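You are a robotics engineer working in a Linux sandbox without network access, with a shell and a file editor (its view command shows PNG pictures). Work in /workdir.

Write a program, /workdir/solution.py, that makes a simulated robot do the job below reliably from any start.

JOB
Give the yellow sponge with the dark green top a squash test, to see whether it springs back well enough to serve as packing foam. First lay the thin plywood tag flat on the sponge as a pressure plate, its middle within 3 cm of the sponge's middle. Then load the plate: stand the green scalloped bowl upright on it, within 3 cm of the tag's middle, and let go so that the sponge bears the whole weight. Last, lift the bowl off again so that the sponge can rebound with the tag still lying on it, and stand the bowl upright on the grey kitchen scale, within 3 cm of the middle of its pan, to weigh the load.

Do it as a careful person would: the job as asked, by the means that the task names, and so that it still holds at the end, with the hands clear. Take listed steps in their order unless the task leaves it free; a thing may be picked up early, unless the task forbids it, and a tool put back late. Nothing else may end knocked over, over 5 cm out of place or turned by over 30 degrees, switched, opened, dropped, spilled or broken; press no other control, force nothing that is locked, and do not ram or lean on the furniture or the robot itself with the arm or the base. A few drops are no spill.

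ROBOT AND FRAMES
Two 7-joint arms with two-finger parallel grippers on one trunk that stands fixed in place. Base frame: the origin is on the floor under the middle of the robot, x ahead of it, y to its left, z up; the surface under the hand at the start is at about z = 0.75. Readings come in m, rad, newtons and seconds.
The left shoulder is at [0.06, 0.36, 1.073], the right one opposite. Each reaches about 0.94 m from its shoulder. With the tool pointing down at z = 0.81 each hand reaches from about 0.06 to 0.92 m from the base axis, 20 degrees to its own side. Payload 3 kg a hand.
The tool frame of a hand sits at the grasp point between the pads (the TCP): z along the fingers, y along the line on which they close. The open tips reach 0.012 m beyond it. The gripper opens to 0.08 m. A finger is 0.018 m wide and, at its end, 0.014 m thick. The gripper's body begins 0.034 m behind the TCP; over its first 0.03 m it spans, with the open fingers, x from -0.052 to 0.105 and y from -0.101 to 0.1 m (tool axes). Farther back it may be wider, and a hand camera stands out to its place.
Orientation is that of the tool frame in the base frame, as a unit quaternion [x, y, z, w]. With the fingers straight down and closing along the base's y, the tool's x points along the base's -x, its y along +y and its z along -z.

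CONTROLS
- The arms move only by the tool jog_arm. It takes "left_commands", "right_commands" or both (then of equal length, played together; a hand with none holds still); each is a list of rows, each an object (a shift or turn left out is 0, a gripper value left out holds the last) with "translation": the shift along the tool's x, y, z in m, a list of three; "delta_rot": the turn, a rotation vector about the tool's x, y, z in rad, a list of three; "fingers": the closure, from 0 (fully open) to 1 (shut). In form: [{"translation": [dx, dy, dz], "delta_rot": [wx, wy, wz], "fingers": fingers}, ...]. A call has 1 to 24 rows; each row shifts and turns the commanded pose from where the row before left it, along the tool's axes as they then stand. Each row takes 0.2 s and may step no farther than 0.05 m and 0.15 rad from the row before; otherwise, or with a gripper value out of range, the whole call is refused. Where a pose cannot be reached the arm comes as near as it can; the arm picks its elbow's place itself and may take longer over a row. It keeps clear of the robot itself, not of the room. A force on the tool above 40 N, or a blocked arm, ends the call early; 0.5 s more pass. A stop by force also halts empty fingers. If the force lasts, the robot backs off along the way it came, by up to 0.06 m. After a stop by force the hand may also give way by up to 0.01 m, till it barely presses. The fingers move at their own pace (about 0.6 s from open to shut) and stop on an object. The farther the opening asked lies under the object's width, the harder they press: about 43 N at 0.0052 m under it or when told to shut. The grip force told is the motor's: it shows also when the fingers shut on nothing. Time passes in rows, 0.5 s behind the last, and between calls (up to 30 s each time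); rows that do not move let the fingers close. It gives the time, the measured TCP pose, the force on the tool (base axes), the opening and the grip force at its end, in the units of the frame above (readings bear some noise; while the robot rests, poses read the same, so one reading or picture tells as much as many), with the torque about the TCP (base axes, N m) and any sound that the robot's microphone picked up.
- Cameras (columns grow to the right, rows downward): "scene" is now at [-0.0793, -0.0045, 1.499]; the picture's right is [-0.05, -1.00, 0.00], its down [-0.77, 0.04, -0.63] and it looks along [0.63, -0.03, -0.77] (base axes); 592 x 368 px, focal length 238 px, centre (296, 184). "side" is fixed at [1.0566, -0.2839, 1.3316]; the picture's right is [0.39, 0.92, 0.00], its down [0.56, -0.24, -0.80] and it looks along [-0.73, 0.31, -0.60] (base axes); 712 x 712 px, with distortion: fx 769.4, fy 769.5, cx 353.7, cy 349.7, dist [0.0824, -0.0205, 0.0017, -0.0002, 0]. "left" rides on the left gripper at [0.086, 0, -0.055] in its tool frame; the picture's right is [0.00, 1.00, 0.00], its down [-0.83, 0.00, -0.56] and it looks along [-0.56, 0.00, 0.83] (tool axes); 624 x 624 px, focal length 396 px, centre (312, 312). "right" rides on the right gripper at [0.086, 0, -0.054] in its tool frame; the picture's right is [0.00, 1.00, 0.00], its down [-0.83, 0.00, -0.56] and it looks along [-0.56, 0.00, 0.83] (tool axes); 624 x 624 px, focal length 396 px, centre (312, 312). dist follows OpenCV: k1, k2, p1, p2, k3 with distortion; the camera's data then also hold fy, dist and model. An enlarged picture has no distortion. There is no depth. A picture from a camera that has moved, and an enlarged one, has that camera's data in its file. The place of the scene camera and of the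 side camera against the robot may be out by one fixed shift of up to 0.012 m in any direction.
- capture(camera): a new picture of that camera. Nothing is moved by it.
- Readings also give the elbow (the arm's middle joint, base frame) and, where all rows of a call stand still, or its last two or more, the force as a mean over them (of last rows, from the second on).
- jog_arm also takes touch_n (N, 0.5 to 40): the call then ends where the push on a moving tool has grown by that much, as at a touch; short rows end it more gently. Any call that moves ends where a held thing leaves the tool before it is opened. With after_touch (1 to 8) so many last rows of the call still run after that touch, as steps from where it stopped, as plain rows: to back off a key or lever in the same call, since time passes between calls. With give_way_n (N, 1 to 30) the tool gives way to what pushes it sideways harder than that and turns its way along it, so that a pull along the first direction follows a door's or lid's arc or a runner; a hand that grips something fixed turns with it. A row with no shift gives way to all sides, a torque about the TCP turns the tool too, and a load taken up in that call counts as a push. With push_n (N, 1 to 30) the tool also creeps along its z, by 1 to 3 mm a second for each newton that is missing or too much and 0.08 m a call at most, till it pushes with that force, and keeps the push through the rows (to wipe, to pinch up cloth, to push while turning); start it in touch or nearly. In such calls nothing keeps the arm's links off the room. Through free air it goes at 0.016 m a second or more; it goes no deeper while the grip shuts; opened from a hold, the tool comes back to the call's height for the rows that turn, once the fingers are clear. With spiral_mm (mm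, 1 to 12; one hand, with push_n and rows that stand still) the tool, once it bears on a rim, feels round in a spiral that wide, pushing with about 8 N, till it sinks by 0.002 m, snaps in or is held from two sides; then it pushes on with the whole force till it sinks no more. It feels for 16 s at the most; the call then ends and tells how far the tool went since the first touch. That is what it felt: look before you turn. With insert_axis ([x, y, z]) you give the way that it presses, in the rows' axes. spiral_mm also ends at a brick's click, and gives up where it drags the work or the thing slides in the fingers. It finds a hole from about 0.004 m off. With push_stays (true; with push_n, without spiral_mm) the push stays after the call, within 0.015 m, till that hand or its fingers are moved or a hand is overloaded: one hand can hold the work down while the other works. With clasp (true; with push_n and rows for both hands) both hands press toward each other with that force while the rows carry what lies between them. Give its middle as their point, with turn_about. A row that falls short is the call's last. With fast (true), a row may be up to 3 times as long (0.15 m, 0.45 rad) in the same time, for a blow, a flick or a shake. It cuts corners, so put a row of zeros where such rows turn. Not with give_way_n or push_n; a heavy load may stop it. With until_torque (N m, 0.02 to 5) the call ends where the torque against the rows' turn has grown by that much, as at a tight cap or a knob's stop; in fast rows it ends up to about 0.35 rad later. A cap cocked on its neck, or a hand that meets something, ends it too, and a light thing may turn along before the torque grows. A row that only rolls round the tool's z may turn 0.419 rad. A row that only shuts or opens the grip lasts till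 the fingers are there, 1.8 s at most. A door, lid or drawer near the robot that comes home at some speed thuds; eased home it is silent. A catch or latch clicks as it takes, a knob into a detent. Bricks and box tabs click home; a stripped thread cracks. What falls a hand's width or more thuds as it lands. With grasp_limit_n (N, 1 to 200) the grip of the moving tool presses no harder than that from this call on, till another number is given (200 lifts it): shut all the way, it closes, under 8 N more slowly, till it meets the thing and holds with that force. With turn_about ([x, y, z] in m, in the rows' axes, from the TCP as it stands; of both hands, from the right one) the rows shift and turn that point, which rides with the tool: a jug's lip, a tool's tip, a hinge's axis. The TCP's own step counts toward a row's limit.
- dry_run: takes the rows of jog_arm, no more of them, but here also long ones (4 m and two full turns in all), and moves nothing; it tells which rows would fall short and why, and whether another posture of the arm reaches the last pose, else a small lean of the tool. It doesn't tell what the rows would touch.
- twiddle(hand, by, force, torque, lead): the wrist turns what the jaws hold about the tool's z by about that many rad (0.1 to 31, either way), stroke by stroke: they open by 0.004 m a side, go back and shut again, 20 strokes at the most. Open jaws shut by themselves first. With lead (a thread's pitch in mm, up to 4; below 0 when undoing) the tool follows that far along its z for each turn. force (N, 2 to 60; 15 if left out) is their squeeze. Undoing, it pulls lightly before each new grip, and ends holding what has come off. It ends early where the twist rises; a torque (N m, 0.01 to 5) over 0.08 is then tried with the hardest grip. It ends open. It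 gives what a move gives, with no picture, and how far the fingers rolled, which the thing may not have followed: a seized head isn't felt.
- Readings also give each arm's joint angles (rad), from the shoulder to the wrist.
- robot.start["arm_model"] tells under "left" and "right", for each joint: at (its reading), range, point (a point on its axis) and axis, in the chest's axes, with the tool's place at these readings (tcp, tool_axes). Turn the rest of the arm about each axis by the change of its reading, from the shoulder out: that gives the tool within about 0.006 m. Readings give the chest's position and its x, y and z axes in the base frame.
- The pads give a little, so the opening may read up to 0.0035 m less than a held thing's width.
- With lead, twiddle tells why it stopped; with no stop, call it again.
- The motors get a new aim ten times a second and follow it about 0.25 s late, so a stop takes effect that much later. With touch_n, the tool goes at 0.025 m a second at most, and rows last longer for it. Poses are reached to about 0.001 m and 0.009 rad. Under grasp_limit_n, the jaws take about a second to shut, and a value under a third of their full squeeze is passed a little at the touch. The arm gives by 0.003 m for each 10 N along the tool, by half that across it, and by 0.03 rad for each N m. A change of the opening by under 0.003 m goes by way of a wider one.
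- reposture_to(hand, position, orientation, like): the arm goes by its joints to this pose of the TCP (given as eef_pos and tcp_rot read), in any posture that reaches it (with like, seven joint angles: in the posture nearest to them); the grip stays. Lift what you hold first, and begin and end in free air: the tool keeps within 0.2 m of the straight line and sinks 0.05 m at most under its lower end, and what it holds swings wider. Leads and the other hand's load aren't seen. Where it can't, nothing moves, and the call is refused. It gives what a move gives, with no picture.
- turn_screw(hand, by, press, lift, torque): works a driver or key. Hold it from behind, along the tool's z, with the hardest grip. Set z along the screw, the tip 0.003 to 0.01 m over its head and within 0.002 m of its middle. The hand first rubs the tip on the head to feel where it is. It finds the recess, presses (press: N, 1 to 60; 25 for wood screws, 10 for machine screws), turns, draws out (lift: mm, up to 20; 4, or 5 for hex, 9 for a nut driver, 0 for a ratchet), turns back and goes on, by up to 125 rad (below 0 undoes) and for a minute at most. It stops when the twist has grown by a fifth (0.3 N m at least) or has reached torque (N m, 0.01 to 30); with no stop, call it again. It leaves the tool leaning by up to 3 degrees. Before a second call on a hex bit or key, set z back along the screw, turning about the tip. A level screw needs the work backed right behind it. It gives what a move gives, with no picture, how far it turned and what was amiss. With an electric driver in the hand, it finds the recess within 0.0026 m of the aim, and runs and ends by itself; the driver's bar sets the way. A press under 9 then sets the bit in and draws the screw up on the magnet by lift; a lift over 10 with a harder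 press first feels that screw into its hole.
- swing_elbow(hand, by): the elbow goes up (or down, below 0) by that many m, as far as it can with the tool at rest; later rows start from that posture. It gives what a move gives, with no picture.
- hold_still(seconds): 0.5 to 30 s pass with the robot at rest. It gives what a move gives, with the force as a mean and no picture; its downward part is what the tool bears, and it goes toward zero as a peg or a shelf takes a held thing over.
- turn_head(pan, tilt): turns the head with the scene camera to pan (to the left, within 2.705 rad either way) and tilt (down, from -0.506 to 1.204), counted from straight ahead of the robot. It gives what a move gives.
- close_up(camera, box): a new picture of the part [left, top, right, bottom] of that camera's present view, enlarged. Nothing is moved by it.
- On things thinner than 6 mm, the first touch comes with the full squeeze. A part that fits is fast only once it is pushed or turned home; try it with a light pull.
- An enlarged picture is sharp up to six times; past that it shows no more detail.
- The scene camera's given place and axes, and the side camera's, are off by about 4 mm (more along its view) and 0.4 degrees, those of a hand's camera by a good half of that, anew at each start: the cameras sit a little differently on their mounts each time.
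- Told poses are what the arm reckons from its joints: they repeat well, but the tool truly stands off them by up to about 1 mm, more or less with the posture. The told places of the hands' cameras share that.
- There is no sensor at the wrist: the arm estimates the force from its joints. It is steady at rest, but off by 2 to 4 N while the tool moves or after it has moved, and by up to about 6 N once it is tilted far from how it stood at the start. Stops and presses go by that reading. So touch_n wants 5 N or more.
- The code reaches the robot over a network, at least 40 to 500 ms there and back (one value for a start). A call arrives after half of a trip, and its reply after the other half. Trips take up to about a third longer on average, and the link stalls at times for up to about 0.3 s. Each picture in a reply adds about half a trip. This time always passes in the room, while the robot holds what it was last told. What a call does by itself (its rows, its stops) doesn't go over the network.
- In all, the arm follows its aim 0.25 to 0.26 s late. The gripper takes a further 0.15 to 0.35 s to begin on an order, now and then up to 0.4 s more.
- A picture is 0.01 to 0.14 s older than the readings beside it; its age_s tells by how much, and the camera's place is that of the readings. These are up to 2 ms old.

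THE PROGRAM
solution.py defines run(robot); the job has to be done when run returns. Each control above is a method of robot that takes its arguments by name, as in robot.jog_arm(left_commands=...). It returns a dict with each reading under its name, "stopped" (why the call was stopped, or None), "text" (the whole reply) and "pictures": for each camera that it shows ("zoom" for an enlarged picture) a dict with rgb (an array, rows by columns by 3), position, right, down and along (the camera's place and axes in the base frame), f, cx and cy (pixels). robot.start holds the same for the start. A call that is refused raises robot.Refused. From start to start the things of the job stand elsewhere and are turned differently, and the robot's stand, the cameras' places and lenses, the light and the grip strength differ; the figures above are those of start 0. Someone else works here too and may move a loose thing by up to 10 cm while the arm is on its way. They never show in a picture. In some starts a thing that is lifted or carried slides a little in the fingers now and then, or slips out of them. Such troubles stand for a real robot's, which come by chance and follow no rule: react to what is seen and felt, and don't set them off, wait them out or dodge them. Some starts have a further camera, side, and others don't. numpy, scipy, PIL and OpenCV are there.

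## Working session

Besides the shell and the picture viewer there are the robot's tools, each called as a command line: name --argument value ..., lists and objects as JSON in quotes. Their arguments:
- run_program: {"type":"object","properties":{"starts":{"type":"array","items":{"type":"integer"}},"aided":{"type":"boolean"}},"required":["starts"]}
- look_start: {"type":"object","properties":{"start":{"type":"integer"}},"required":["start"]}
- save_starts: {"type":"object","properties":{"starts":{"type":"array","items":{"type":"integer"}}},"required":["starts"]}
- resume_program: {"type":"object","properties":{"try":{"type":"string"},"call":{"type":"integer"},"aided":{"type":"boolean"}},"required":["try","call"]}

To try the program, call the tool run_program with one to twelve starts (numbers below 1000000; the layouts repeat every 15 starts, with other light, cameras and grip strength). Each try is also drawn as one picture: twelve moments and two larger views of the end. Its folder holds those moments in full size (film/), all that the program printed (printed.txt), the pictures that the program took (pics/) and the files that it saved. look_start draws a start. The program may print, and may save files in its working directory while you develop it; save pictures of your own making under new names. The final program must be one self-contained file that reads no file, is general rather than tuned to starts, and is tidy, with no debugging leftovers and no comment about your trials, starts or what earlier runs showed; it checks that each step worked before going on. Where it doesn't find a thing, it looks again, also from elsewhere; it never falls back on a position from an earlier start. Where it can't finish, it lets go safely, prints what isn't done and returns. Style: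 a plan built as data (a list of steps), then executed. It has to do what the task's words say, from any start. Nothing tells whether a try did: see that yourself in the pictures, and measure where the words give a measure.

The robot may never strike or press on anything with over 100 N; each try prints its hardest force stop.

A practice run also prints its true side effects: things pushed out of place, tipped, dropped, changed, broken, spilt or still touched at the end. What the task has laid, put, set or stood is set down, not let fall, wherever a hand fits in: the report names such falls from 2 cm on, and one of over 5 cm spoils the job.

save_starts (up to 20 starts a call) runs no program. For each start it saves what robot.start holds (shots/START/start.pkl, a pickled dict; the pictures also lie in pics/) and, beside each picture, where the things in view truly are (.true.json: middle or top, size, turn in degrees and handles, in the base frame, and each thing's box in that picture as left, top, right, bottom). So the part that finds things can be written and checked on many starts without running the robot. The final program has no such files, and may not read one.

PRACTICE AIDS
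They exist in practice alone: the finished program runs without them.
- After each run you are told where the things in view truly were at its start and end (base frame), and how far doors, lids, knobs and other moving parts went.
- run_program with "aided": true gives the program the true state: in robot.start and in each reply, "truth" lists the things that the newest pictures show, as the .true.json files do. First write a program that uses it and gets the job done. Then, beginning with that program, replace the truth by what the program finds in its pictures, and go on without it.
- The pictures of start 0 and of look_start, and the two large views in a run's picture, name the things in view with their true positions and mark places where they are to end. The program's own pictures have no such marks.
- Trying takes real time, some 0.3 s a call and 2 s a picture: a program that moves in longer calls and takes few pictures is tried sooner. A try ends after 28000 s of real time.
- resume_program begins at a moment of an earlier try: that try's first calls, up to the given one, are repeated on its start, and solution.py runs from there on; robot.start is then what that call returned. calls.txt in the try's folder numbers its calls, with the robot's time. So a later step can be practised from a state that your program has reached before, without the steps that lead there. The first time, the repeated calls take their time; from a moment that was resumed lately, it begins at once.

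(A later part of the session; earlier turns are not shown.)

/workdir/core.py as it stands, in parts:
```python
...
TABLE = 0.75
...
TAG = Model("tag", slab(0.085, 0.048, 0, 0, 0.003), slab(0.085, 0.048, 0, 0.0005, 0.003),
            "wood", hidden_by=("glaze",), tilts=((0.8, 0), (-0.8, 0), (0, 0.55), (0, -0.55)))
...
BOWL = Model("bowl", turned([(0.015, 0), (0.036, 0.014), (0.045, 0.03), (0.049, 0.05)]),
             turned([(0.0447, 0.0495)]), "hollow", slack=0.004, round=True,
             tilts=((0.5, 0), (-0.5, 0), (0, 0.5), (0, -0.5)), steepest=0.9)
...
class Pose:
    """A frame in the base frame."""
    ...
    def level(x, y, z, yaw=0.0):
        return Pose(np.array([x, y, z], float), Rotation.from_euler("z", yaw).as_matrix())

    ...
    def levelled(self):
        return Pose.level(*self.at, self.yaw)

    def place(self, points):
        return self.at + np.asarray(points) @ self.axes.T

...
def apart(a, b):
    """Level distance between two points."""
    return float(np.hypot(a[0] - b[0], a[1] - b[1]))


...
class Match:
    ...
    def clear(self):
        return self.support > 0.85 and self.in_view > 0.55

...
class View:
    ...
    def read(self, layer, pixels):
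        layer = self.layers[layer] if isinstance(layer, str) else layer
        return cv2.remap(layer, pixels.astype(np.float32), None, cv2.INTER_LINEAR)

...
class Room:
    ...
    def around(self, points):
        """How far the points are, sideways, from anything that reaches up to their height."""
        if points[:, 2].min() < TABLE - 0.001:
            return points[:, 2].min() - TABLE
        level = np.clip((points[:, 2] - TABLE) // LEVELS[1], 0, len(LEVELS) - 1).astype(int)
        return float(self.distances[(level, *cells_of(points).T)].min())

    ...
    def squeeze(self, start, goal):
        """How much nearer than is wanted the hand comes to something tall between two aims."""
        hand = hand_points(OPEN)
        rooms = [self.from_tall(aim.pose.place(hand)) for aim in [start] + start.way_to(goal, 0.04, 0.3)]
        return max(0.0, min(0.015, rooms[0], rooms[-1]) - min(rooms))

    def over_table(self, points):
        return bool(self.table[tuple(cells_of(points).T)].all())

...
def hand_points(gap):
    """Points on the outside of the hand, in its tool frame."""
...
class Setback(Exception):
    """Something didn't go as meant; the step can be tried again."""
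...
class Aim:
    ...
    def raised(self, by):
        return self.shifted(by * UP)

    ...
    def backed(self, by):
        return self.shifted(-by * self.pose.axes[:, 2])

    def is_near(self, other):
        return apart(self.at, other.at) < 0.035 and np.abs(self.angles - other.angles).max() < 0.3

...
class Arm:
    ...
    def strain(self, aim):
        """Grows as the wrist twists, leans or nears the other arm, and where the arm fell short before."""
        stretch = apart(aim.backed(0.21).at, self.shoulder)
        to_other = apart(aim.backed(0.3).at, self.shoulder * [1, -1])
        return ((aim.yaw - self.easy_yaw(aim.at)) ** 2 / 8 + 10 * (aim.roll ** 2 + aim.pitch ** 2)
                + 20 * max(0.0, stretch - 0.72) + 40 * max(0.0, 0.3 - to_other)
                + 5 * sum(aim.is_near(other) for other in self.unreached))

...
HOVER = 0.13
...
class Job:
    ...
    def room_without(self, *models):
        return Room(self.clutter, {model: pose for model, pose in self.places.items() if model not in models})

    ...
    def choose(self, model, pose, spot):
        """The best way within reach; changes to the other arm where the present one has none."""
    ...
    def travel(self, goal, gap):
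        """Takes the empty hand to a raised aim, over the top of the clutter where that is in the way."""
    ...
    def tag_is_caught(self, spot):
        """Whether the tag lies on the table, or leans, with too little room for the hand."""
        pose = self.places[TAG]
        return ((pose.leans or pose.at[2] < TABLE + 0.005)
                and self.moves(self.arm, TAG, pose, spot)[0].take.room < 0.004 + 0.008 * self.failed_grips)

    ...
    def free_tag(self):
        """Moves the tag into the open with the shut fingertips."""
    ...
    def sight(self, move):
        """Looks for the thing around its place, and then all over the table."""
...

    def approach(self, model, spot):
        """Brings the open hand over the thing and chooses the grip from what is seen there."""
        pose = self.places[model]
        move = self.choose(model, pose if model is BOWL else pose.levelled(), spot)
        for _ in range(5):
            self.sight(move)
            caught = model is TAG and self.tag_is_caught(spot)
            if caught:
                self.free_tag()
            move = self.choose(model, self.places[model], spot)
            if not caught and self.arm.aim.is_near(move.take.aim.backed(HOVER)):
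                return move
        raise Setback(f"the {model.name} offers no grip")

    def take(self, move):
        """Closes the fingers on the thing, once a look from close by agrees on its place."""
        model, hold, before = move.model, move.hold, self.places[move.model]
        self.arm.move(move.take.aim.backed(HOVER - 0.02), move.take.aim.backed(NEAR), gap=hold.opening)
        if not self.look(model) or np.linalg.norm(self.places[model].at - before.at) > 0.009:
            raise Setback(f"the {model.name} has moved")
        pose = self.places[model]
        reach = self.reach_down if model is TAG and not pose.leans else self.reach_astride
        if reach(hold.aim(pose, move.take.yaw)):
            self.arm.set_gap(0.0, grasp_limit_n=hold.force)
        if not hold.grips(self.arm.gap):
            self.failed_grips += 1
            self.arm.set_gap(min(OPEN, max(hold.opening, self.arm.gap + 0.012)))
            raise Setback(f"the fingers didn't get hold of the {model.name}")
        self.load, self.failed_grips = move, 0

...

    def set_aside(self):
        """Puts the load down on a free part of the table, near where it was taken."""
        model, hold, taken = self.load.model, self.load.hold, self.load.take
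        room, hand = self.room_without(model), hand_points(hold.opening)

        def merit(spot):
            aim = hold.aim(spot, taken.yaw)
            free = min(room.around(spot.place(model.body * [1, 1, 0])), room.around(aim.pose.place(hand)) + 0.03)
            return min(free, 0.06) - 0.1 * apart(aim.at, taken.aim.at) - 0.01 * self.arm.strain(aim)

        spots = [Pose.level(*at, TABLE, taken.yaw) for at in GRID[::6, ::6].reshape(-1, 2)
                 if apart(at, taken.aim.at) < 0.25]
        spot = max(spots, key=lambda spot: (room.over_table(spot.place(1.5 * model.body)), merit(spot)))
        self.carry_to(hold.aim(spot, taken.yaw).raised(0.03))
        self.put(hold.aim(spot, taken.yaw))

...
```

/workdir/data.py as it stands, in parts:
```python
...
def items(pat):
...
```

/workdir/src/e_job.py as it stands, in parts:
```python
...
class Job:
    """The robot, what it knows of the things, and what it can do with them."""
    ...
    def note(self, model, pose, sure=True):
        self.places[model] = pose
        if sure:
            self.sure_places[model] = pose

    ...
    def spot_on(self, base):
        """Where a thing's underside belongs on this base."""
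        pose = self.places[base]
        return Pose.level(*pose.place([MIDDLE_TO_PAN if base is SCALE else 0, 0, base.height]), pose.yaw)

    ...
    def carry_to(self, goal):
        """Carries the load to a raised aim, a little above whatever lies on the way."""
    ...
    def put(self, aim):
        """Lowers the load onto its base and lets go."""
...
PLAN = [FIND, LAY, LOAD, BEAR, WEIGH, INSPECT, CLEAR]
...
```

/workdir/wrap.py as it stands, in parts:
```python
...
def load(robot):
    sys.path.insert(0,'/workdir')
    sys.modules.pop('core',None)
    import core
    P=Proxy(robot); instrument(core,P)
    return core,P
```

run_program --starts '[4,11,5,7,8,9]' --aided true

```text
start 4: the program ran to its end; ended at 147 s after 126 calls; force stops 0; side effects: none; picture: runs/026_start4/film.png
truly, at the start (base frame, m): plywood gift tag middle [0.468, -0.002, 0.751], turned 90.0 degrees; sponge middle [0.333, -0.056, 0.766]; green scalloped bowl middle [0.601, 0.213, 0.775], turned 102.0 degrees; kitchen scale pan top [0.568, -0.15, 0.768], turned -90.0 degrees; green bead strand middle [0.696, -0.182, 0.758]; green bead strand middle [0.707, -0.199, 0.756]; kitchen scale middle [0.55, -0.15, 0.759], turned -90.0 degrees; measuring jug middle [0.6, -0.39, 0.822], turned -70.0 degrees; peach bead strand middle [0.706, -0.102, 0.759]; peach bead strand middle [0.708, -0.091, 0.757]; peach bead strand middle [0.713, -0.085, 0.757]; peach bead strand middle [0.722, -0.08, 0.757]; kitchen scale tare button middle [0.464, -0.205, 0.769], slid to -0.0 (shut 0.0, open 0.002); tweezer arm middle [0.793, -0.091, 0.78], turned to -0.0 degrees (shut 0.0, open 8.0); jelly heart bead middle [0.761, -0.1, 0.756], turned 132.0 degrees; jelly heart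 bead middle [0.761, -0.093, 0.756], turned -161.0 degrees
truly, at the end (base frame, m): plywood gift tag middle [0.334, -0.055, 0.784], turned 114.0 degrees; sponge middle [0.333, -0.056, 0.766]; green scalloped bowl middle [0.57, -0.148, 0.793], turned 87.0 degrees; kitchen scale pan top [0.568, -0.15, 0.768], turned -90.0 degrees; toggles drawer middle [0.339, -0.449, 0.884], slid to 0.0 (shut 0.0, open 0.11); glue remover spray trigger middle [0.294, -0.33, 0.93], turned to -0.0 degrees (shut 0.0, open 20.0); steel hoops drawer middle [0.339, -0.556, 0.884], slid to 0.0 (shut 0.0, open 0.11); wood beads drawer middle [0.339, -0.449, 0.828], slid to 0.0 (shut 0.0, open 0.11); jewellery box lid middle [0.355, 0.41, 0.806], turned to -0.0 degrees (shut 0.0, open 100.0); brass wire drawer middle [0.339, -0.556, 0.828], slid to 0.0 (shut 0.0, open 0.11); measuring jug middle [0.6, -0.39, 0.822], turned -70.0 degrees; glue remover spray middle [0.32, -0.315, 0.862], turned 30.0 degrees; findings chest middle [0.335, -0.61, 0.837], turned 90.0 degrees; repairs drawer middle [0.339, -0.449, 0.772], slid to 0.0 (shut 0.0, open 0.11); blue bead strand middle [0.531, 0.477, 0.76]; walnut jewellery box middle [0.355, 0.41, 0.775], turned 90.0 degrees
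truly, parts that move: kitchen scale tare button slides from 0 (shut) to 2 (open) mm: -0 at the start, -0 to -0 on the way, -0 at the end; tweezer arm turns from 0 (shut) to 8 (open) degrees: -0 at the start, -0 to -0 on the way, -0 at the end; toggles drawer slides from 0 (shut) to 110 (open) mm: 0 at the start, 0 to 0 on the way, 0 at the end; glue remover spray trigger turns from 0 (shut) to 20 (open) degrees: -0 at the start, -0 to -0 on the way, -0 at the end; wood beads drawer slides from 0 (shut) to 110 (open) mm: 0 at the start, 0 to 0 on the way, 0 at the end; jewellery box lid turns from 0 (shut) to 100 (open) degrees: -0 at the start, -0 to -0 on the way, -0 at the end; repairs drawer slides from 0 (shut) to 110 (open) mm: 0 at the start, 0 to 0 on the way, 0 at the end; tags drawer slides from 0 (shut) to 110 (open) mm: 0 at the start, 0 to 0 on the way, 0 at the end
DROP -> [0.478, 0.062, 0.775] 0
t=51 bowl slipped out of the fingers
DROP -> [0.512, -0.113, 0.793] 0
t=97 bowl slipped out of the fingers
DROP -> [0.521, -0.157, 0.793] 0
t=117 bowl slipped out of the fingers

start 11: the program ran to its end; ended at 200 s after 153 calls; force stops 0; side effects: none; picture: runs/026_start11/film.png
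truly, at the start (base frame, m): plywood gift tag middle [0.336, 0.13, 0.751], turned 90.0 degrees; sponge middle [0.381, -0.14, 0.766]; green scalloped bowl middle [0.573, 0.135, 0.775], turned -78.0 degrees; kitchen scale pan top [0.618, -0.15, 0.768], turned -90.0 degrees; measuring jug middle [0.65, -0.39, 0.822], turned -70.0 degrees; glue remover spray trigger middle [0.343, -0.33, 0.93], turned to -0.0 degrees (shut 0.0, open 20.0); glue remover spray middle [0.37, -0.315, 0.862], turned 30.0 degrees; kitchen scale tare button middle [0.514, -0.205, 0.769], slid to -0.0 (shut 0.0, open 0.002); toggles drawer middle [0.389, -0.449, 0.884], slid to 0.0 (shut 0.0, open 0.11); kitchen scale middle [0.6, -0.15, 0.759], turned -90.0 degrees; wood beads drawer middle [0.389, -0.449, 0.828], slid to 0.0 (shut 0.0, open 0.11); beaded wire bangle middle [0.43, 0.24, 0.753], turned 90.0 degrees; green bead strand middle [0.746, -0.183, 0.758]; green bead strand middle [0.757, -0.199, 0.756]; pink bead strand middle [0.573, 0.332, 0.759]; repairs drawer middle [0.389, -0.449, 0.772], slid to 0.0 (shut 0.0, open 0.11)
truly, at the end (base frame, m): plywood gift tag middle [0.383, -0.141, 0.784], turned 56.0 degrees; sponge middle [0.381, -0.14, 0.766]; green scalloped bowl middle [0.62, -0.152, 0.793], turned -130.0 degrees; kitchen scale pan top [0.618, -0.15, 0.768], turned -90.0 degrees; toggles drawer middle [0.389, -0.449, 0.884], slid to 0.0 (shut 0.0, open 0.11); glue remover spray trigger middle [0.343, -0.33, 0.93], turned to -0.0 degrees (shut 0.0, open 20.0); steel hoops drawer middle [0.389, -0.556, 0.884], slid to 0.0 (shut 0.0, open 0.11); wood beads drawer middle [0.389, -0.449, 0.828], slid to 0.0 (shut 0.0, open 0.11); jewellery box lid middle [0.405,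 0.41, 0.806], turned to -0.0 degrees (shut 0.0, open 100.0); glue remover spray middle [0.37, -0.315, 0.862], turned 30.0 degrees; star charms drawer middle [0.389, -0.664, 0.884], slid to 0.0 (shut 0.0, open 0.11); findings chest middle [0.385, -0.61, 0.837], turned 90.0 degrees; repairs drawer middle [0.389, -0.449, 0.772], slid to 0.0 (shut 0.0, open 0.11); measuring jug middle [0.65, -0.39, 0.822], turned -70.0 degrees; walnut jewellery box middle [0.405, 0.41, 0.775], turned 90.0 degrees; blue bead strand middle [0.581, 0.477, 0.76]
truly, parts that move: glue remover spray trigger turns from 0 (shut) to 20 (open) degrees: -0 at the start, -0 to -0 on the way, -0 at the end; kitchen scale tare button slides from 0 (shut) to 2 (open) mm: -0 at the start, -0 to -0 on the way, -0 at the end; toggles drawer slides from 0 (shut) to 110 (open) mm: 0 at the start, 0 to 0 on the way, 0 at the end; wood beads drawer slides from 0 (shut) to 110 (open) mm: 0 at the start, 0 to 0 on the way, 0 at the end; repairs drawer slides from 0 (shut) to 110 (open) mm: 0 at the start, 0 to 0 on the way, 0 at the end; jewellery box lid turns from 0 (shut) to 100 (open) degrees: -0 at the start, -0 to -0 on the way, -0 at the end; tags drawer slides from 0 (shut) to 110 (open) mm: 0 at the start, 0 to 0 on the way, 0 at the end; steel hoops drawer slides from 0 (shut) to 110 (open) mm: 0 at the start, 0 to 0 on the way, 0 at the end
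t=14 tag has moved
t=18 slide
t=52 tag slipped out of the fingers
t=91 bowl slipped out of the fingers
t=92 setback: stopped in row 2 (left hand): the held thing left t
DROP -> [0.558, -0.14, 0.793] 0
t=140 bowl slipped out of the fingers
DROP -> [0.536, -0.154, 0.793] 0
t=164 bowl slipped out of the fingers

start 5: the program ran to its end; ended at 259 s after 207 calls; force stops 0; side effects: none; picture: runs/026_start5/film.png
truly, at the start (base frame, m): plywood gift tag middle [0.632, 0.14, 0.751], turned 90.0 degrees; sponge middle [0.46, 0.126, 0.766]; green scalloped bowl middle [0.624, 0.273, 0.775], turned -96.0 degrees; kitchen scale pan top [0.618, -0.1, 0.768], turned -90.0 degrees; kitchen scale middle [0.6, -0.1, 0.759], turned -90.0 degrees; kitchen scale tare button middle [0.514, -0.155, 0.769], slid to -0.0 (shut 0.0, open 0.002); pink bead strand middle [0.573, 0.382, 0.759]; measuring jug middle [0.65, -0.34, 0.822], turned -70.0 degrees; green bead strand middle [0.746, -0.133, 0.758]; beaded wire bangle middle [0.43, 0.29, 0.753], turned 90.0 degrees; green bead strand middle [0.757, -0.149, 0.756]; peach bead strand middle [0.756, -0.052, 0.759]; jewellery box lid middle [0.405, 0.46, 0.806], turned to -0.0 degrees (shut 0.0, open 100.0); peach bead strand middle [0.758, -0.042, 0.757]; peach bead strand middle [0.763, -0.035, 0.757]; glue remover spray trigger middle [0.343, -0.28, 0.93], turned to -0.0 degrees (shut 0.0, open 20.0)
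truly, at the end (base frame, m): plywood gift tag middle [0.457, 0.117, 0.784], turned 88.0 degrees; sponge middle [0.453, 0.128, 0.766]; green scalloped bowl middle [0.617, -0.099, 0.793], turned -15.0 degrees; kitchen scale pan top [0.618, -0.1, 0.768], turned -90.0 degrees; toggles drawer middle [0.389, -0.399, 0.884], slid to 0.0 (shut 0.0, open 0.11); steel hoops drawer middle [0.389, -0.506, 0.884], slid to 0.0 (shut 0.0, open 0.11); glue remover spray trigger middle [0.343, -0.28, 0.93], turned to -0.0 degrees (shut 0.0, open 20.0); star charms drawer middle [0.389, -0.614, 0.884], slid to 0.0 (shut 0.0, open 0.11); findings chest middle [0.385, -0.56, 0.837], turned 90.0 degrees; jewellery box lid middle [0.405, 0.46, 0.806], turned to -0.0 degrees (shut 0.0, open 100.0); glue remover spray middle [0.37, -0.265, 0.862], turned 30.0 degrees; repairs drawer middle [0.389, -0.399, 0.772], slid to 0.0 (shut 0.0, open 0.11); walnut jewellery box middle [0.405, 0.46, 0.775], turned 90.0 degrees; measuring jug middle [0.65, -0.34, 0.822], turned -70.0 degrees; pink bead strand middle [0.573, 0.382, 0.759]; blue bead strand middle [0.581, 0.527, 0.76]
truly, parts that move: kitchen scale tare button slides from 0 (shut) to 2 (open) mm: -0 at the start, -0 to -0 on the way, -0 at the end; jewellery box lid turns from 0 (shut) to 100 (open) degrees: -0 at the start, -0 to -0 on the way, -0 at the end; glue remover spray trigger turns from 0 (shut) to 20 (open) degrees: -0 at the start, -0 to -0 on the way, -0 at the end; repairs drawer slides from 0 (shut) to 110 (open) mm: 0 at the start, 0 to 0 on the way, 0 at the end; wood beads drawer slides from 0 (shut) to 110 (open) mm: 0 at the start, 0 to 0 on the way, 0 at the end; tags drawer slides from 0 (shut) to 110 (open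) mm: 0 at the start, 0 to 0 on the way, 0 at the end; toggles drawer slides from 0 (shut) to 110 (open) mm: 0 at the start, 0 to 0 on the way, 0 at the end; steel hoops drawer slides from 0 (shut) to 110 (open) mm: 0 at the start, 0 to 0 on the way, 0 at the end
t=12 slide
t=60 bowl has moved
t=82 bowl offers no grip
t=102 bowl offers no grip
DROP -> [0.535, 0.146, 0.775] 0
t=127 bowl slipped out of the fingers
DROP -> [0.498, 0.016, 0.78] 42
t=179 bowl slipped out of the fingers
DROP -> [0.595, -0.034, 0.799] 42
t=201 bowl slipped out of the fingers

start 7: the program ran to its end; ended at 150 s after 129 calls; force stops 0; side effects: none; picture: runs/026_start7/film.png
truly, at the start (base frame, m): plywood gift tag middle [0.37, -0.05, 0.751], turned 90.0 degrees; sponge middle [0.57, 0.091, 0.766]; green scalloped bowl middle [0.665, 0.268, 0.775], turned -108.0 degrees; kitchen scale pan top [0.618, -0.1, 0.768], turned -90.0 degrees; kitchen scale middle [0.6, -0.1, 0.759], turned -90.0 degrees; kitchen scale tare button middle [0.514, -0.155, 0.769], slid to -0.0 (shut 0.0, open 0.002); measuring jug middle [0.65, -0.34, 0.822], turned -70.0 degrees; glue remover spray trigger middle [0.344, -0.28, 0.93], turned to -0.0 degrees (shut 0.0, open 20.0); green bead strand middle [0.746, -0.132, 0.758]; glue remover spray middle [0.37, -0.265, 0.862], turned 30.0 degrees; green bead strand middle [0.757, -0.149, 0.756]; peach bead strand middle [0.756, -0.052, 0.759]; peach bead strand middle [0.758, -0.041, 0.757]; pink bead strand middle [0.573, 0.382, 0.759]; peach bead strand middle [0.763, -0.035, 0.757]; peach bead strand middle [0.772, -0.03, 0.757]
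truly, at the end (base frame, m): plywood gift tag middle [0.57, 0.092, 0.784], turned 136.0 degrees; sponge middle [0.572, 0.092, 0.766]; green scalloped bowl middle [0.618, -0.097, 0.793], turned -129.0 degrees; kitchen scale pan top [0.618, -0.1, 0.768], turned -90.0 degrees; toggles drawer middle [0.389, -0.399, 0.884], slid to 0.0 (shut 0.0, open 0.11); steel hoops drawer middle [0.389, -0.506, 0.884], slid to 0.0 (shut 0.0, open 0.11); glue remover spray trigger middle [0.344, -0.28, 0.93], turned to -0.0 degrees (shut 0.0, open 20.0); star charms drawer middle [0.389, -0.614, 0.884], slid to 0.0 (shut 0.0, open 0.11); wood beads drawer middle [0.389, -0.399, 0.828], slid to 0.0 (shut 0.0, open 0.11); brass wire drawer middle [0.389, -0.506, 0.828], slid to 0.0 (shut 0.0, open 0.11); findings chest middle [0.385, -0.56, 0.837], turned 90.0 degrees; jewellery box lid middle [0.405, 0.46, 0.806], turned to -0.0 degrees (shut 0.0, open 100.0); glue remover spray middle [0.37, -0.265, 0.862], turned 30.0 degrees; repairs drawer middle [0.389, -0.399, 0.772], slid to 0.0 (shut 0.0, open 0.11); walnut jewellery box middle [0.405, 0.46, 0.775], turned 90.0 degrees; tags drawer middle [0.389, -0.506, 0.772], slid to 0.0 (shut 0.0, open 0.11)
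truly, parts that move: kitchen scale tare button slides from 0 (shut) to 2 (open) mm: -0 at the start, -0 to -0 on the way, -0 at the end; glue remover spray trigger turns from 0 (shut) to 20 (open) degrees: -0 at the start, -0 to -0 on the way, -0 at the end; jewellery box lid turns from 0 (shut) to 100 (open) degrees: -0 at the start, -0 to -0 on the way, -0 at the end; toggles drawer slides from 0 (shut) to 110 (open) mm: 0 at the start, 0 to 0 on the way, 0 at the end; steel hoops drawer slides from 0 (shut) to 110 (open) mm: 0 at the start, 0 to 0 on the way, 0 at the end; wood beads drawer slides from 0 (shut) to 110 (open) mm: 0 at the start, 0 to 0 on the way, 0 at the end; brass wire drawer slides from 0 (shut) to 110 (open) mm: 0 at the start, 0 to 0 on the way, 0 at the end; repairs drawer slides from 0 (shut) to 110 (open) mm: 0 at the start, 0 to 0 on the way, 0 at the end
DROP -> [0.544, 0.107, 0.809] 2
t=51 bowl slipped out of the fingers
DROP -> [0.554, -0.029, 0.793] 0
t=94 bowl slipped out of the fingers
DROP -> [0.602, -0.118, 0.799] 42
t=116 bowl slipped out of the fingers

start 8: the program ran to its end; ended at 1265 s after 831 calls; force stops 0; side effects: none; picture: runs/026_start8/film.png
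truly, at the start (base frame, m): plywood gift tag middle [0.502, -0.053, 0.751], turned 90.0 degrees; sponge middle [0.298, -0.229, 0.766]; green scalloped bowl middle [0.574, 0.123, 0.775], turned -121.0 degrees; kitchen scale pan top [0.568, -0.2, 0.768], turned -90.0 degrees; measuring jug middle [0.6, -0.44, 0.822], turned -70.0 degrees; kitchen scale tare button middle [0.464, -0.255, 0.769], slid to -0.0 (shut 0.0, open 0.002); kitchen scale middle [0.55, -0.2, 0.759], turned -90.0 degrees; pink bead strand middle [0.523, 0.282, 0.759]; glue remover spray trigger middle [0.293, -0.38, 0.93], turned to -0.0 degrees (shut 0.0, open 20.0); green bead strand middle [0.696, -0.233, 0.758]; green bead strand middle [0.707, -0.249, 0.756]; beaded wire bangle middle [0.38, 0.19, 0.753], turned 90.0 degrees; glue remover spray middle [0.32, -0.365, 0.862], turned 30.0 degrees; toggles drawer middle [0.339, -0.499, 0.884], slid to 0.0 (shut 0.0, open 0.11); peach bead strand middle [0.706, -0.152, 0.759]; gold heart bead middle [0.705, -0.039, 0.756], turned -100.0 degrees
truly, at the end (base frame, m): plywood gift tag middle [0.29, -0.244, 0.784], turned 105.0 degrees; sponge middle [0.294, -0.242, 0.766]; green scalloped bowl middle [0.567, -0.201, 0.793], turned 5.0 degrees; kitchen scale pan top [0.568, -0.2, 0.768], turned -90.0 degrees; glue remover spray trigger middle [0.293, -0.38, 0.93], turned to -0.0 degrees (shut 0.0, open 20.0); toggles drawer middle [0.339, -0.499, 0.884], slid to 0.0 (shut 0.0, open 0.11); steel hoops drawer middle [0.339, -0.606, 0.884], slid to 0.0 (shut 0.0, open 0.11); wood beads drawer middle [0.339, -0.499, 0.828], slid to 0.0 (shut 0.0, open 0.11); glue remover spray middle [0.32, -0.365, 0.862], turned 30.0 degrees; measuring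 jug middle [0.6, -0.44, 0.822], turned -70.0 degrees; jewellery box lid middle [0.355, 0.36, 0.806], turned to -0.0 degrees (shut 0.0, open 100.0); brass wire drawer middle [0.339, -0.606, 0.828], slid to 0.0 (shut 0.0, open 0.11); blue bead strand middle [0.531, 0.427, 0.76]; repairs drawer middle [0.339, -0.499, 0.772], slid to 0.0 (shut 0.0, open 0.11); walnut jewellery box middle [0.355, 0.36, 0.775], turned 90.0 degrees; findings chest middle [0.335, -0.66, 0.837], turned 90.0 degrees
truly, parts that move: kitchen scale tare button slides from 0 (shut) to 2 (open) mm: -0 at the start, -0 to -0 on the way, -0 at the end; glue remover spray trigger turns from 0 (shut) to 20 (open) degrees: -0 at the start, -0 to -0 on the way, -0 at the end; toggles drawer slides from 0 (shut) to 110 (open) mm: 0 at the start, 0 to 0 on the way, 0 at the end; jewellery box lid turns from 0 (shut) to 100 (open) degrees: -0 at the start, -0 to -0 on the way, -0 at the end; cleaner lid turns from 0 (shut) to 102 (open) degrees: -0 at the start, -0 to -0 on the way, -0 at the end; wood beads drawer slides from 0 (shut) to 110 (open) mm: 0 at the start, 0 to 0 on the way, 0 at the end; repairs drawer slides from 0 (shut) to 110 (open) mm: 0 at the start, 0 to 0 on the way, 0 at the end; brass wire drawer slides from 0 (shut) to 110 (open) mm: 0 at the start, 0 to 0 on the way, 0 at the end
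DROP -> [0.379, -0.173, 0.781] 42
t=55 bowl slipped out of the fingers
t=75 tag has left the middle of the sponge
t=90 slide
t=105 slide
t=122 slide
t=142 slide
t=160 slide
t=176 tag offers no grip
t=178 slide
t=198 slide
t=217 slide
t=235 slide
t=258 slide
t=272 tag offers no grip
t=275 slide
t=300 slide
t=319 slide
t=332 slide
t=345 slide
t=358 tag offers no grip
t=360 slide
t=373 slide
t=386 slide
t=407 slide
t=432 slide
t=448 tag offers no grip
t=456 slide
t=476 slide
t=490 slide
t=504 slide
t=523 slide
t=541 tag offers no grip
t=549 slide
t=571 slide
t=589 slide
t=607 slide
t=625 slide
t=641 tag offers no grip
t=648 slide
t=666 slide
t=685 slide
t=703 slide
t=721 slide
t=737 tag offers no grip
t=738 slide
t=756 slide
t=780 slide
t=804 slide
t=828 slide
t=846 tag offers no grip
t=852 slide
t=871 slide
t=884 slide
t=898 slide
t=912 slide
t=924 tag offers no grip
t=926 slide
t=943 slide
t=964 slide
t=982 slide
t=1000 slide
t=1014 tag offers no grip
t=1020 slide
t=1038 slide
t=1056 slide
t=1076 slide
t=1094 slide
t=1112 tag offers no grip
t=1114 slide
t=1128 slide
DROP -> [0.559, -0.224, 0.793] 0
t=1209 bowl slipped out of the fingers
t=1211 hand fell short of its aim
DROP -> [0.513, -0.249, 0.793] 0
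t=1231 bowl slipped out of the fingers

start 9: the program ran to its end; ended at 231 s after 174 calls; force stops 0; side effects: none; picture: runs/026_start9/film.png
truly, at the start (base frame, m): plywood gift tag middle [0.347, 0.015, 0.751], turned 90.0 degrees; sponge middle [0.393, -0.148, 0.766]; green scalloped bowl middle [0.553, 0.218, 0.775], turned 5.0 degrees; kitchen scale pan top [0.618, -0.15, 0.768], turned -90.0 degrees; glue remover spray trigger middle [0.344, -0.33, 0.93], turned to -0.0 degrees (shut 0.0, open 20.0); glue remover spray middle [0.37, -0.315, 0.862], turned 30.0 degrees; kitchen scale tare button middle [0.514, -0.205, 0.769], slid to -0.0 (shut 0.0, open 0.002); measuring jug middle [0.65, -0.39, 0.822], turned -70.0 degrees; kitchen scale middle [0.6, -0.15, 0.759], turned -90.0 degrees; pink bead strand middle [0.573, 0.332, 0.759]; ash gem box middle [0.661, 0.41, 0.769], turned 91.0 degrees; green bead strand middle [0.757, -0.199, 0.756]; findings chest middle [0.385, -0.61, 0.837], turned 90.0 degrees; rose pearl strand middle [0.814, 0.247, 0.759]; beaded wire bangle middle [0.6, -0.55, 0.753], turned 90.0 degrees; beaded wire bangle middle [0.43, 0.24, 0.753], turned 90.0 degrees
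truly, at the end (base frame, m): plywood gift tag middle [0.395, -0.144, 0.784], turned 132.0 degrees; sponge middle [0.394, -0.146, 0.766]; green scalloped bowl middle [0.618, -0.152, 0.793], turned -45.0 degrees; kitchen scale pan top [0.618, -0.15, 0.768], turned -90.0 degrees; glue remover spray trigger middle [0.344, -0.33, 0.93], turned to -0.0 degrees (shut 0.0, open 20.0); toggles drawer middle [0.389, -0.449, 0.884], slid to 0.0 (shut 0.0, open 0.11); steel hoops drawer middle [0.389, -0.556, 0.884], slid to 0.0 (shut 0.0, open 0.11); jewellery box lid middle [0.405, 0.41, 0.806], turned to -0.0 degrees (shut 0.0, open 100.0); glue remover spray middle [0.37, -0.315, 0.862], turned 30.0 degrees; star charms drawer middle [0.389, -0.664, 0.884], slid to 0.0 (shut 0.0, open 0.11); findings chest middle [0.385, -0.61, 0.837], turned 90.0 degrees; walnut jewellery box middle [0.405, 0.41, 0.775], turned 90.0 degrees; measuring jug middle [0.65, -0.39, 0.822], turned -70.0 degrees; blue bead strand middle [0.581, 0.477, 0.76]; pink bead strand middle [0.573, 0.332, 0.759]; shallow gift box lid middle [0.38, 0.63, 0.782], turned 96.0 degrees
truly, parts that move: glue remover spray trigger turns from 0 (shut) to 20 (open) degrees: -0 at the start, -0 to -0 on the way, -0 at the end; kitchen scale tare button slides from 0 (shut) to 2 (open) mm: -0 at the start, -0 to -0 on the way, -0 at the end; jewellery box lid turns from 0 (shut) to 100 (open) degrees: -0 at the start, -0 to -0 on the way, -0 at the end; repairs drawer slides from 0 (shut) to 110 (open) mm: 0 at the start, 0 to 0 on the way, 0 at the end; toggles drawer slides from 0 (shut) to 110 (open) mm: 0 at the start, 0 to 0 on the way, 0 at the end; wood beads drawer slides from 0 (shut) to 110 (open) mm: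 0 at the start, 0 to 0 on the way, 0 at the end; brass wire drawer slides from 0 (shut) to 110 (open) mm: 0 at the start, 0 to 0 on the way, 0 at the end; tags drawer slides from 0 (shut) to 110 (open) mm: 0 at the start, 0 to 0 on the way, 0 at the end
t=27 fingers didn't get hold of the tag
t=48 tag slipped out of the fingers
t=69 tag slipped out of the fingers
DROP -> [0.417, 0.028, 0.775] 0
t=114 bowl slipped out of the fingers
DROP -> [0.386, -0.119, 0.815] 46
t=165 bowl slipped out of the fingers
DROP -> [0.553, -0.203, 0.793] 0
t=198 bowl slipped out of the fingers
```

```bash
cd /workdir && cp core.py solution.py; cat > lg2.sh <<'E'
#!/bin/bash
# lg2.sh run t_from t_to pattern-of-things-to-drop
awk -v a=$2 -v b=$3 '{ if (match($0,/ t= *[0-9.]+/)) t=substr($0,RSTART+3,RLENGTH-3)+0; if (t>=a && t<=b) print }' runs/$1/log.txt | grep -v -E "see ($4)|capture" | grep -v "dry_run.*Fz=[-0-9.]*$" | sed -E 's/ [a-z_\/]*\/([a-z_]+\/[a-z_]+) / \1 /; s/cpu=[0-9.]+ //; s/jog_arm //; s/ +/ /g; s/([^0-9])0\.([0-9])/\1.\2/g; s/gap=[.0-9]*//; s/t= ?[0-9.]+ //; s/Fz=[-0-9.]+//; s/STOP:.*/STOP/' | sed -E "s/\|($5)[^|]*//g" | cut -c1-130
E
chmod +x lg2.sh; ./lg2.sh 026_start5 55 104 'scale|sponge|tag' ' tag|bowl|onge' | head -60; echo; ./lg2.sh 026_start8 66 145 'scale|sponge|bowl' 'bowl|onge' | grep -v -e "reach_" -e "take/" | head -70
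```

```text
 37 travel/move l[.5808, .2142, .9205] yaw=-45   
 see bowl True [.6248, .2738, .75] yaw 1 tilt 0 err 1.1
 choose (0, -.043, .043) .036 take -45 put -45 room .003 putroom .162
 40 take/move l[.5872, .2358, .8412] yaw=-45   
 see bowl True [.5587, .274, .75] yaw 0 tilt 0 err 4.8
## setback: the bowl has moved
 42 draw_back/move l[.5707, .2201, .9483] yaw=-45   
 choose (0, -.043, .043) .036 take -75 put -75 room .002 putroom .120
 44 travel/move l[.4917, .2558, .9201] yaw=-75   
 see bowl True [.5552, .274, .75] yaw 1 tilt 0 err 1.6
 choose (0, -.043, .043) .036 take 60 put 45 room .006 putroom .107
 47 travel/move l[.6151, .2393, .9204] yaw=60   
 see bowl True [.554, .2724, .75] yaw -0 tilt 0 err .6
 choose (0, -.043, .043) .036 take -15 put -15 room .006 putroom .166
 50 travel/move l[.5363, .2048, .9203] yaw=-15   
 see bowl True [.5545, .2741, .75] yaw -1 tilt 0 err 1.2
 choose (0, -.043, .043) .036 take 45 put 45 room .007 putroom .107
 53 travel/move l[.6043, .2252, .9202] yaw=45   
 see bowl True [.5537, .2725, .75] yaw 0 tilt 0 err .6
 choose (0, -.043, .043) .036 take -15 put -15 room .006 putroom .166
 56 travel/move l[.5356, .2047, .9198] yaw=-15   
 see bowl True [.5544, .274, .75] yaw -1 tilt 0 err 1.1
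 choose (0, -.043, .043) .036 take 45 put 45 room .007 putroom .107
## setback: the bowl offers no grip
 59 draw_back/move l[.5325, .1963, .959] yaw=-15   
 choose (0, -.043, .043) .036 take 45 put 45 room .007 putroom .111
 61 travel/move l[.605, .225, .9204] yaw=45   
 see bowl True [.554, .2726, .75] yaw 1 tilt 0 err .4
 choose (0, -.043, .043) .036 take -15 put -15 room .006 putroom .162
 64 travel/move l[.5355, .2046, .9198] yaw=-15   
 see bowl True [.5544, .2739, .75] yaw -1 tilt 0 err 1.0
 choose (0, -.043, .043) .036 take 45 put 45 room .007 putroom .111
 67 travel/move l[.6035, .2249, .9199] yaw=45   
 see bowl True [.5536, .2728, .75] yaw 0 tilt 0 err .5
 choose (0, -.043, .043) .036 take -15 put -15 room .006 putroom .162
 70 travel/move l[.5359, .2057, .9201] yaw=-15   
 see bowl True [.5543, .2739, .75] yaw -1 tilt 0 err 1.0
 choose (0, -.043, .043) .036 take 45 put 45 room .007 putroom .111
 73 travel/move l[.6033, .2244, .9201] yaw=45   
 see bowl True [.5536, .2727, .75] yaw 1 tilt 0 err .5
 choose (0, -.043, .043) .036 take -15 put -15 room .006 putroom .162
## setback: the bowl offers no grip
 76 draw_back/move l[.6089, .2185, .9589] yaw=45   
 choose (0, -.043, .043) .036 take -15 put -15 room .006 putroom .162

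 56 carry/move l[.3573, -.174, .8669] yaw=-90   | tag [.268, -.137, .751] -55.0 180 
 57 carry/move l[.2553, -.0973, .8669] yaw=-165   | tag [.268, -.137, .751] -55.0 180 
 58 carry/move l[.2539, -.0972, .8358] yaw=-165   | tag [.268, -.137, .751] -55.0 180 
 see tag True [.2676, -.1358, .75] yaw 124 tilt 0 err 1.2
## setback: the tag has left the middle of the sponge
 60 carry/move l[.2539, -.097, .8478] yaw=-165   | tag [.268, -.137, .751] -55.0 180 
 61 carry/move l[.2851, -.0921, .8465] yaw=-90   | tag [.268, -.137, .751] -55.0 180 
 62 carry/move l[.2853, -.091, .8228] yaw=-90   | tag [.268, -.137, .751] -55.0 180 
 63 carry/move l[.2846, -.0925, .8179] yaw=-90   | tag [.268, -.137, .751] -55.0 180 
 64 lower_bowl/feel l[.2852, -.0922, .8011] yaw=-90   | tag [.268, -.137, .751] -55.0 180 
 65 lower_bowl/feel l[.2844, -.0925, .7948] yaw=-90   | tag [.268, -.137, .751] -55.0 180 
 66 let_go/set_gap l[.2844, -.0924, .7948] yaw=-90   | tag [.268, -.137, .751] -55.0 180 
 67 draw_back/move l[.2524, -.0914, .9472] yaw=-90   | tag [.268, -.137, .751] -55.0 180 
 choose (0, 0, .0126) .072 take -56 put -53 room -.040 putroom .033
 69 travel/move l[.2669, -.1358, .8916] yaw=-56   | tag [.268, -.137, .751] -55.0 180 
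 see tag True [.2667, -.1387, .75] yaw 125 tilt 0 err 2.2
## slide
 71 travel/move l[.2671, -.1382, .895] yaw=-55   | tag [.268, -.137, .751] -55.0 180 
 72 free_tag/move l[.2673, -.1391, .8202] yaw=-55   | tag [.268, -.137, .751] -55.0 180 
 see tag True [.2671, -.1388, .75] yaw 125 tilt 0 err 2.0
 74 free_tag/move l[.2666, -.1385, .7851] yaw=-55   | tag [.268, -.137, .751] -55.0 180 
 75 land/feel l[.2667, -.1391, .768] yaw=-55   | tag [.268, -.137, .751] -55.0 180 
 76 land/feel l[.2667, -.1392, .7659] yaw=-55   | tag [.268, -.137, .751] -55.0 180 
 77 approach/free_tag l[.3, -.119, .7658] yaw=-55   | tag [.292, -.124, .751] -55.0 180 
 78 draw_back/move l[.3011, -.1191, .9127] yaw=-55   | tag [.292, -.124, .751] -55.0 180 
 choose (0, 0, .0126) .072 take -55 put -53 room -.048 putroom .033
 80 travel/move l[.3016, -.1187, .892] yaw=-55   | tag [.292, -.124, .751] -55.0 180 
 see tag True [.291, -.1266, .75] yaw 126 tilt 0 err 2.7
## slide
 82 travel/move l[.2912, -.1265, .8951] yaw=6   | tag [.292, -.124, .751] -55.0 180 
 83 free_tag/move l[.2903, -.1265, .8213] yaw=5   | tag [.292, -.124, .751] -55.0 180 
 see tag True [.2925, -.1263, .75] yaw 125 tilt 0 err 2.4
 85 free_tag/move l[.2912, -.1265, .7844] yaw=5   | tag [.292, -.124, .751] -55.0 180 
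 86 land/feel l[.2908, -.1267, .768] yaw=5   | tag [.292, -.124, .751] -55.0 180 
 87 land/feel l[.2908, -.1266, .7658] yaw=5   | tag [.292, -.124, .751] -55.0 180 
 88 approach/free_tag l[.304, -.1477, .7657] yaw=5   | tag [.304, -.144, .751] -55.0 180 
 89 draw_back/move l[.3032, -.1481, .9128] yaw=6   | tag [.304, -.144, .751] -55.0 180 
 choose (0, 0, .0126) .072 take -54 put -53 room -.048 putroom .033
 91 travel/move l[.3035, -.1484, .8924] yaw=-54   | tag [.304, -.144, .751] -55.0 180 
 see tag True [.3028, -.1459, .75] yaw 125 tilt 0 err 2.2
## slide
 93 travel/move l[.3026, -.1458, .8955] yaw=-175   | tag [.304, -.144, .751] -55.0 180 
 94 free_tag/move l[.3035, -.1457, .8206] yaw=-175   | tag [.304, -.144, .751] -55.0 180 
 see tag True [.3039, -.1437, .75] yaw 125 tilt 0 err .3
 96 free_tag/move l[.3026, -.1459, .7838] yaw=-175   | tag [.304, -.144, .751] -55.0 180 
 97 land/feel l[.3023, -.1459, .7691] yaw=-175   | tag [.304, -.144, .751] -55.0 180 
 98 land/feel l[.3032, -.1458, .7659] yaw=-175   | tag [.304, -.144, .751] -55.0 180 
 99 approach/free_tag l[.3025, -.1226, .7657] yaw=-175   | tag [.304, -.121, .751] -55.0 180 
100 draw_back/move l[.3028, -.1198, .9121] yaw=-175   | tag [.304, -.121, .751] -55.0 180 
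 choose (0, 0, .0126) .072 take -55 put -53 room -.044 putroom .033
102 travel/move l[.3026, -.1213, .8926] yaw=-54   | tag [.304, -.121, .751] -55.0 180 
 see tag True [.303, -.1232, .75] yaw 125 tilt 0 err 2.4
## slide
```

```bash
cd /workdir && python - <<'E'
p='src/e_job.py'; s=open(p).read()
old=s[s.index('    def approach(self, model, spot):'):s.index('    def take(self, move):')]
new='''    def approach(self, model, spot):
        """Brings the open hand over the thing, for a grip that was chosen from what is seen there."""
        pose, seen_from = self.places[model], []
        move = self.choose(model, pose if model is BOWL else pose.levelled(), spot)
        for _ in range(5):
            self.sight(move)
            seen_from.append(self.arm.aim)
            if model is TAG and self.tag_is_caught(spot):
                self.free_tag()
                seen_from.clear()
            move = self.choose(model, self.places[model], spot)
            hover = move.take.aim.backed(HOVER)
            if any(hover.is_near(aim) for aim in seen_from):
                if not hover.is_near(self.arm.aim):
                    self.travel(hover, move.hold.opening)
                return move
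        raise Setback(f"the {model.name} offers no grip")

'''
s=s.replace(old,new)
old=s[s.index('    def set_aside(self):'):s.index('        spots = [Pose.level(*at, TABLE, taken.yaw)')]
new='''    def set_aside(self):
        """Puts the load down on a free part of the table, where it leaves the hand room at the other things."""
        model, hold, taken = self.load.model, self.load.hold, self.load.take
        room, hand = self.room_without(model), hand_points(hold.opening)

        def merit(spot):
            aim = hold.aim(spot, taken.yaw)
            free = min(room.around(spot.place(model.body * [1, 1, 0])), room.around(aim.pose.place(hand)) + 0.03)
            away = min(apart(spot.at, pose.at) for other, pose in self.places.items() if other is not model)
            return (min(free, 0.06) + 0.5 * min(away, 0.18)
                    - 0.1 * apart(aim.at, taken.aim.at) - 0.01 * self.arm.strain(aim))

'''
s=s.replace(old,new)
s=s.replace("if apart(at, taken.aim.at) < 0.25]","if apart(at, taken.aim.at) < 0.35]")
open(p,'w').write(s)
E
./build.sh; sed -n '/def set_aside/,/def set_down/p' core.py
```

```text
    def set_aside(self):
        """Puts the load down on a free part of the table, where it leaves the hand room at the other things."""
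        model, hold, taken = self.load.model, self.load.hold, self.load.take
        room, hand = self.room_without(model), hand_points(hold.opening)

        def merit(spot):
            aim = hold.aim(spot, taken.yaw)
            free = min(room.around(spot.place(model.body * [1, 1, 0])), room.around(aim.pose.place(hand)) + 0.03)
            away = min(apart(spot.at, pose.at) for other, pose in self.places.items() if other is not model)
            return (min(free, 0.06) + 0.5 * min(away, 0.18)
                    - 0.1 * apart(aim.at, taken.aim.at) - 0.01 * self.arm.strain(aim))

        spots = [Pose.level(*at, TABLE, taken.yaw) for at in GRID[::6, ::6].reshape(-1, 2)
                 if apart(at, taken.aim.at) < 0.35]
        spot = max(spots, key=lambda spot: (room.over_table(spot.place(1.5 * model.body)), merit(spot)))
        self.carry_to(hold.aim(spot, taken.yaw).raised(0.03))
        self.put(hold.aim(spot, taken.yaw))

    def set_down(self):
```

```bash
cd /workdir && python - <<'E'
p='src/e_job.py'; s=open(p).read()
s=s.replace("room.around(aim.pose.place(hand)) + 0.03)","room.around(aim.pose.place(hand)) + 0.02)")
s=s.replace('''            return (min(free, 0.06) + 0.5 * min(away, 0.18)
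''','''            return (4 * min(free, 0.045) + 0.5 * min(away, 0.18) - 10 * room.squeeze(self.arm.aim, aim)
''')
open(p,'w').write(s)
E
./build.sh; cat > aside_solution.py <<'E'
import sys; sys.path.insert(0,'/workdir')
import wrap, numpy as np, json, builtins, time
from dataclasses import replace
def run(robot):
    # the tag is put on the table beside the sponge while the program believes that it lies on it
    C,P=wrap.load(robot)
    rng=np.random.default_rng([7,int(robot.start['pictures']['scene']['rgb'].sum())])
    state={'n':1}
    tr=C.Job.transfer; sa=C.Job.set_aside
    def transfer(job,model,base):
        if model is C.TAG and state['n']:
            job.take(job.approach(model,job.spot_on(base))); room=job.room_without(C.TAG); sp=job.places[C.SPONGE]; hold=job.load.hold
            for _ in range(300):
                a=rng.uniform(0,6.3); spot=C.Pose.level(*(sp.at[:2]+rng.uniform(.08,.12)*np.array([np.cos(a),np.sin(a)])),C.TABLE,job.load.put.yaw+rng.uniform(-.6,.6))
                if room.over_table(spot.place(C.TAG.body*1.3)) and room.around(spot.place(C.TAG.body))>.008 and room.around(hold.aim(spot,spot.yaw).pose.place(C.hand_points(.06)))>.005: break
            job.carry_to(hold.aim(spot,spot.yaw).raised(.05)); job.put(hold.aim(spot,spot.yaw)); state['n']=0
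            job.note(C.TAG,job.spot_on(base)); state['blind']=True; return
        return tr(job,model,base)
    loc=C.Job.locate
    def locate(job,view,model,wanted=True):
        if wanted and model is C.TAG: state['blind']=False
        if state.get('blind') and model is C.TAG: return False
        return loc(job,view,model,wanted)
    def aside(job):
        t=time.process_time(); sa(job); builtins.print('ASIDE cpu %.1f'%(time.process_time()-t),P.T['green scalloped bowl']['centre'],'tag',P.T['plywood gift tag']['centre'])
    C.Job.locate=locate; C.Job.set_aside=aside
    C.PLAN[1]=replace(C.LAY,action=transfer)
    C.PLAN[:]=[replace(s,needs=tuple(C.PLAN[1] if n is C.LAY else n for n in s.needs)) if s is C.LOAD else s for s in C.PLAN[:3]]+[C.CLEAR]
    C.run(P)
E
cp aside_solution.py solution.py
```

```text
(no output)
```

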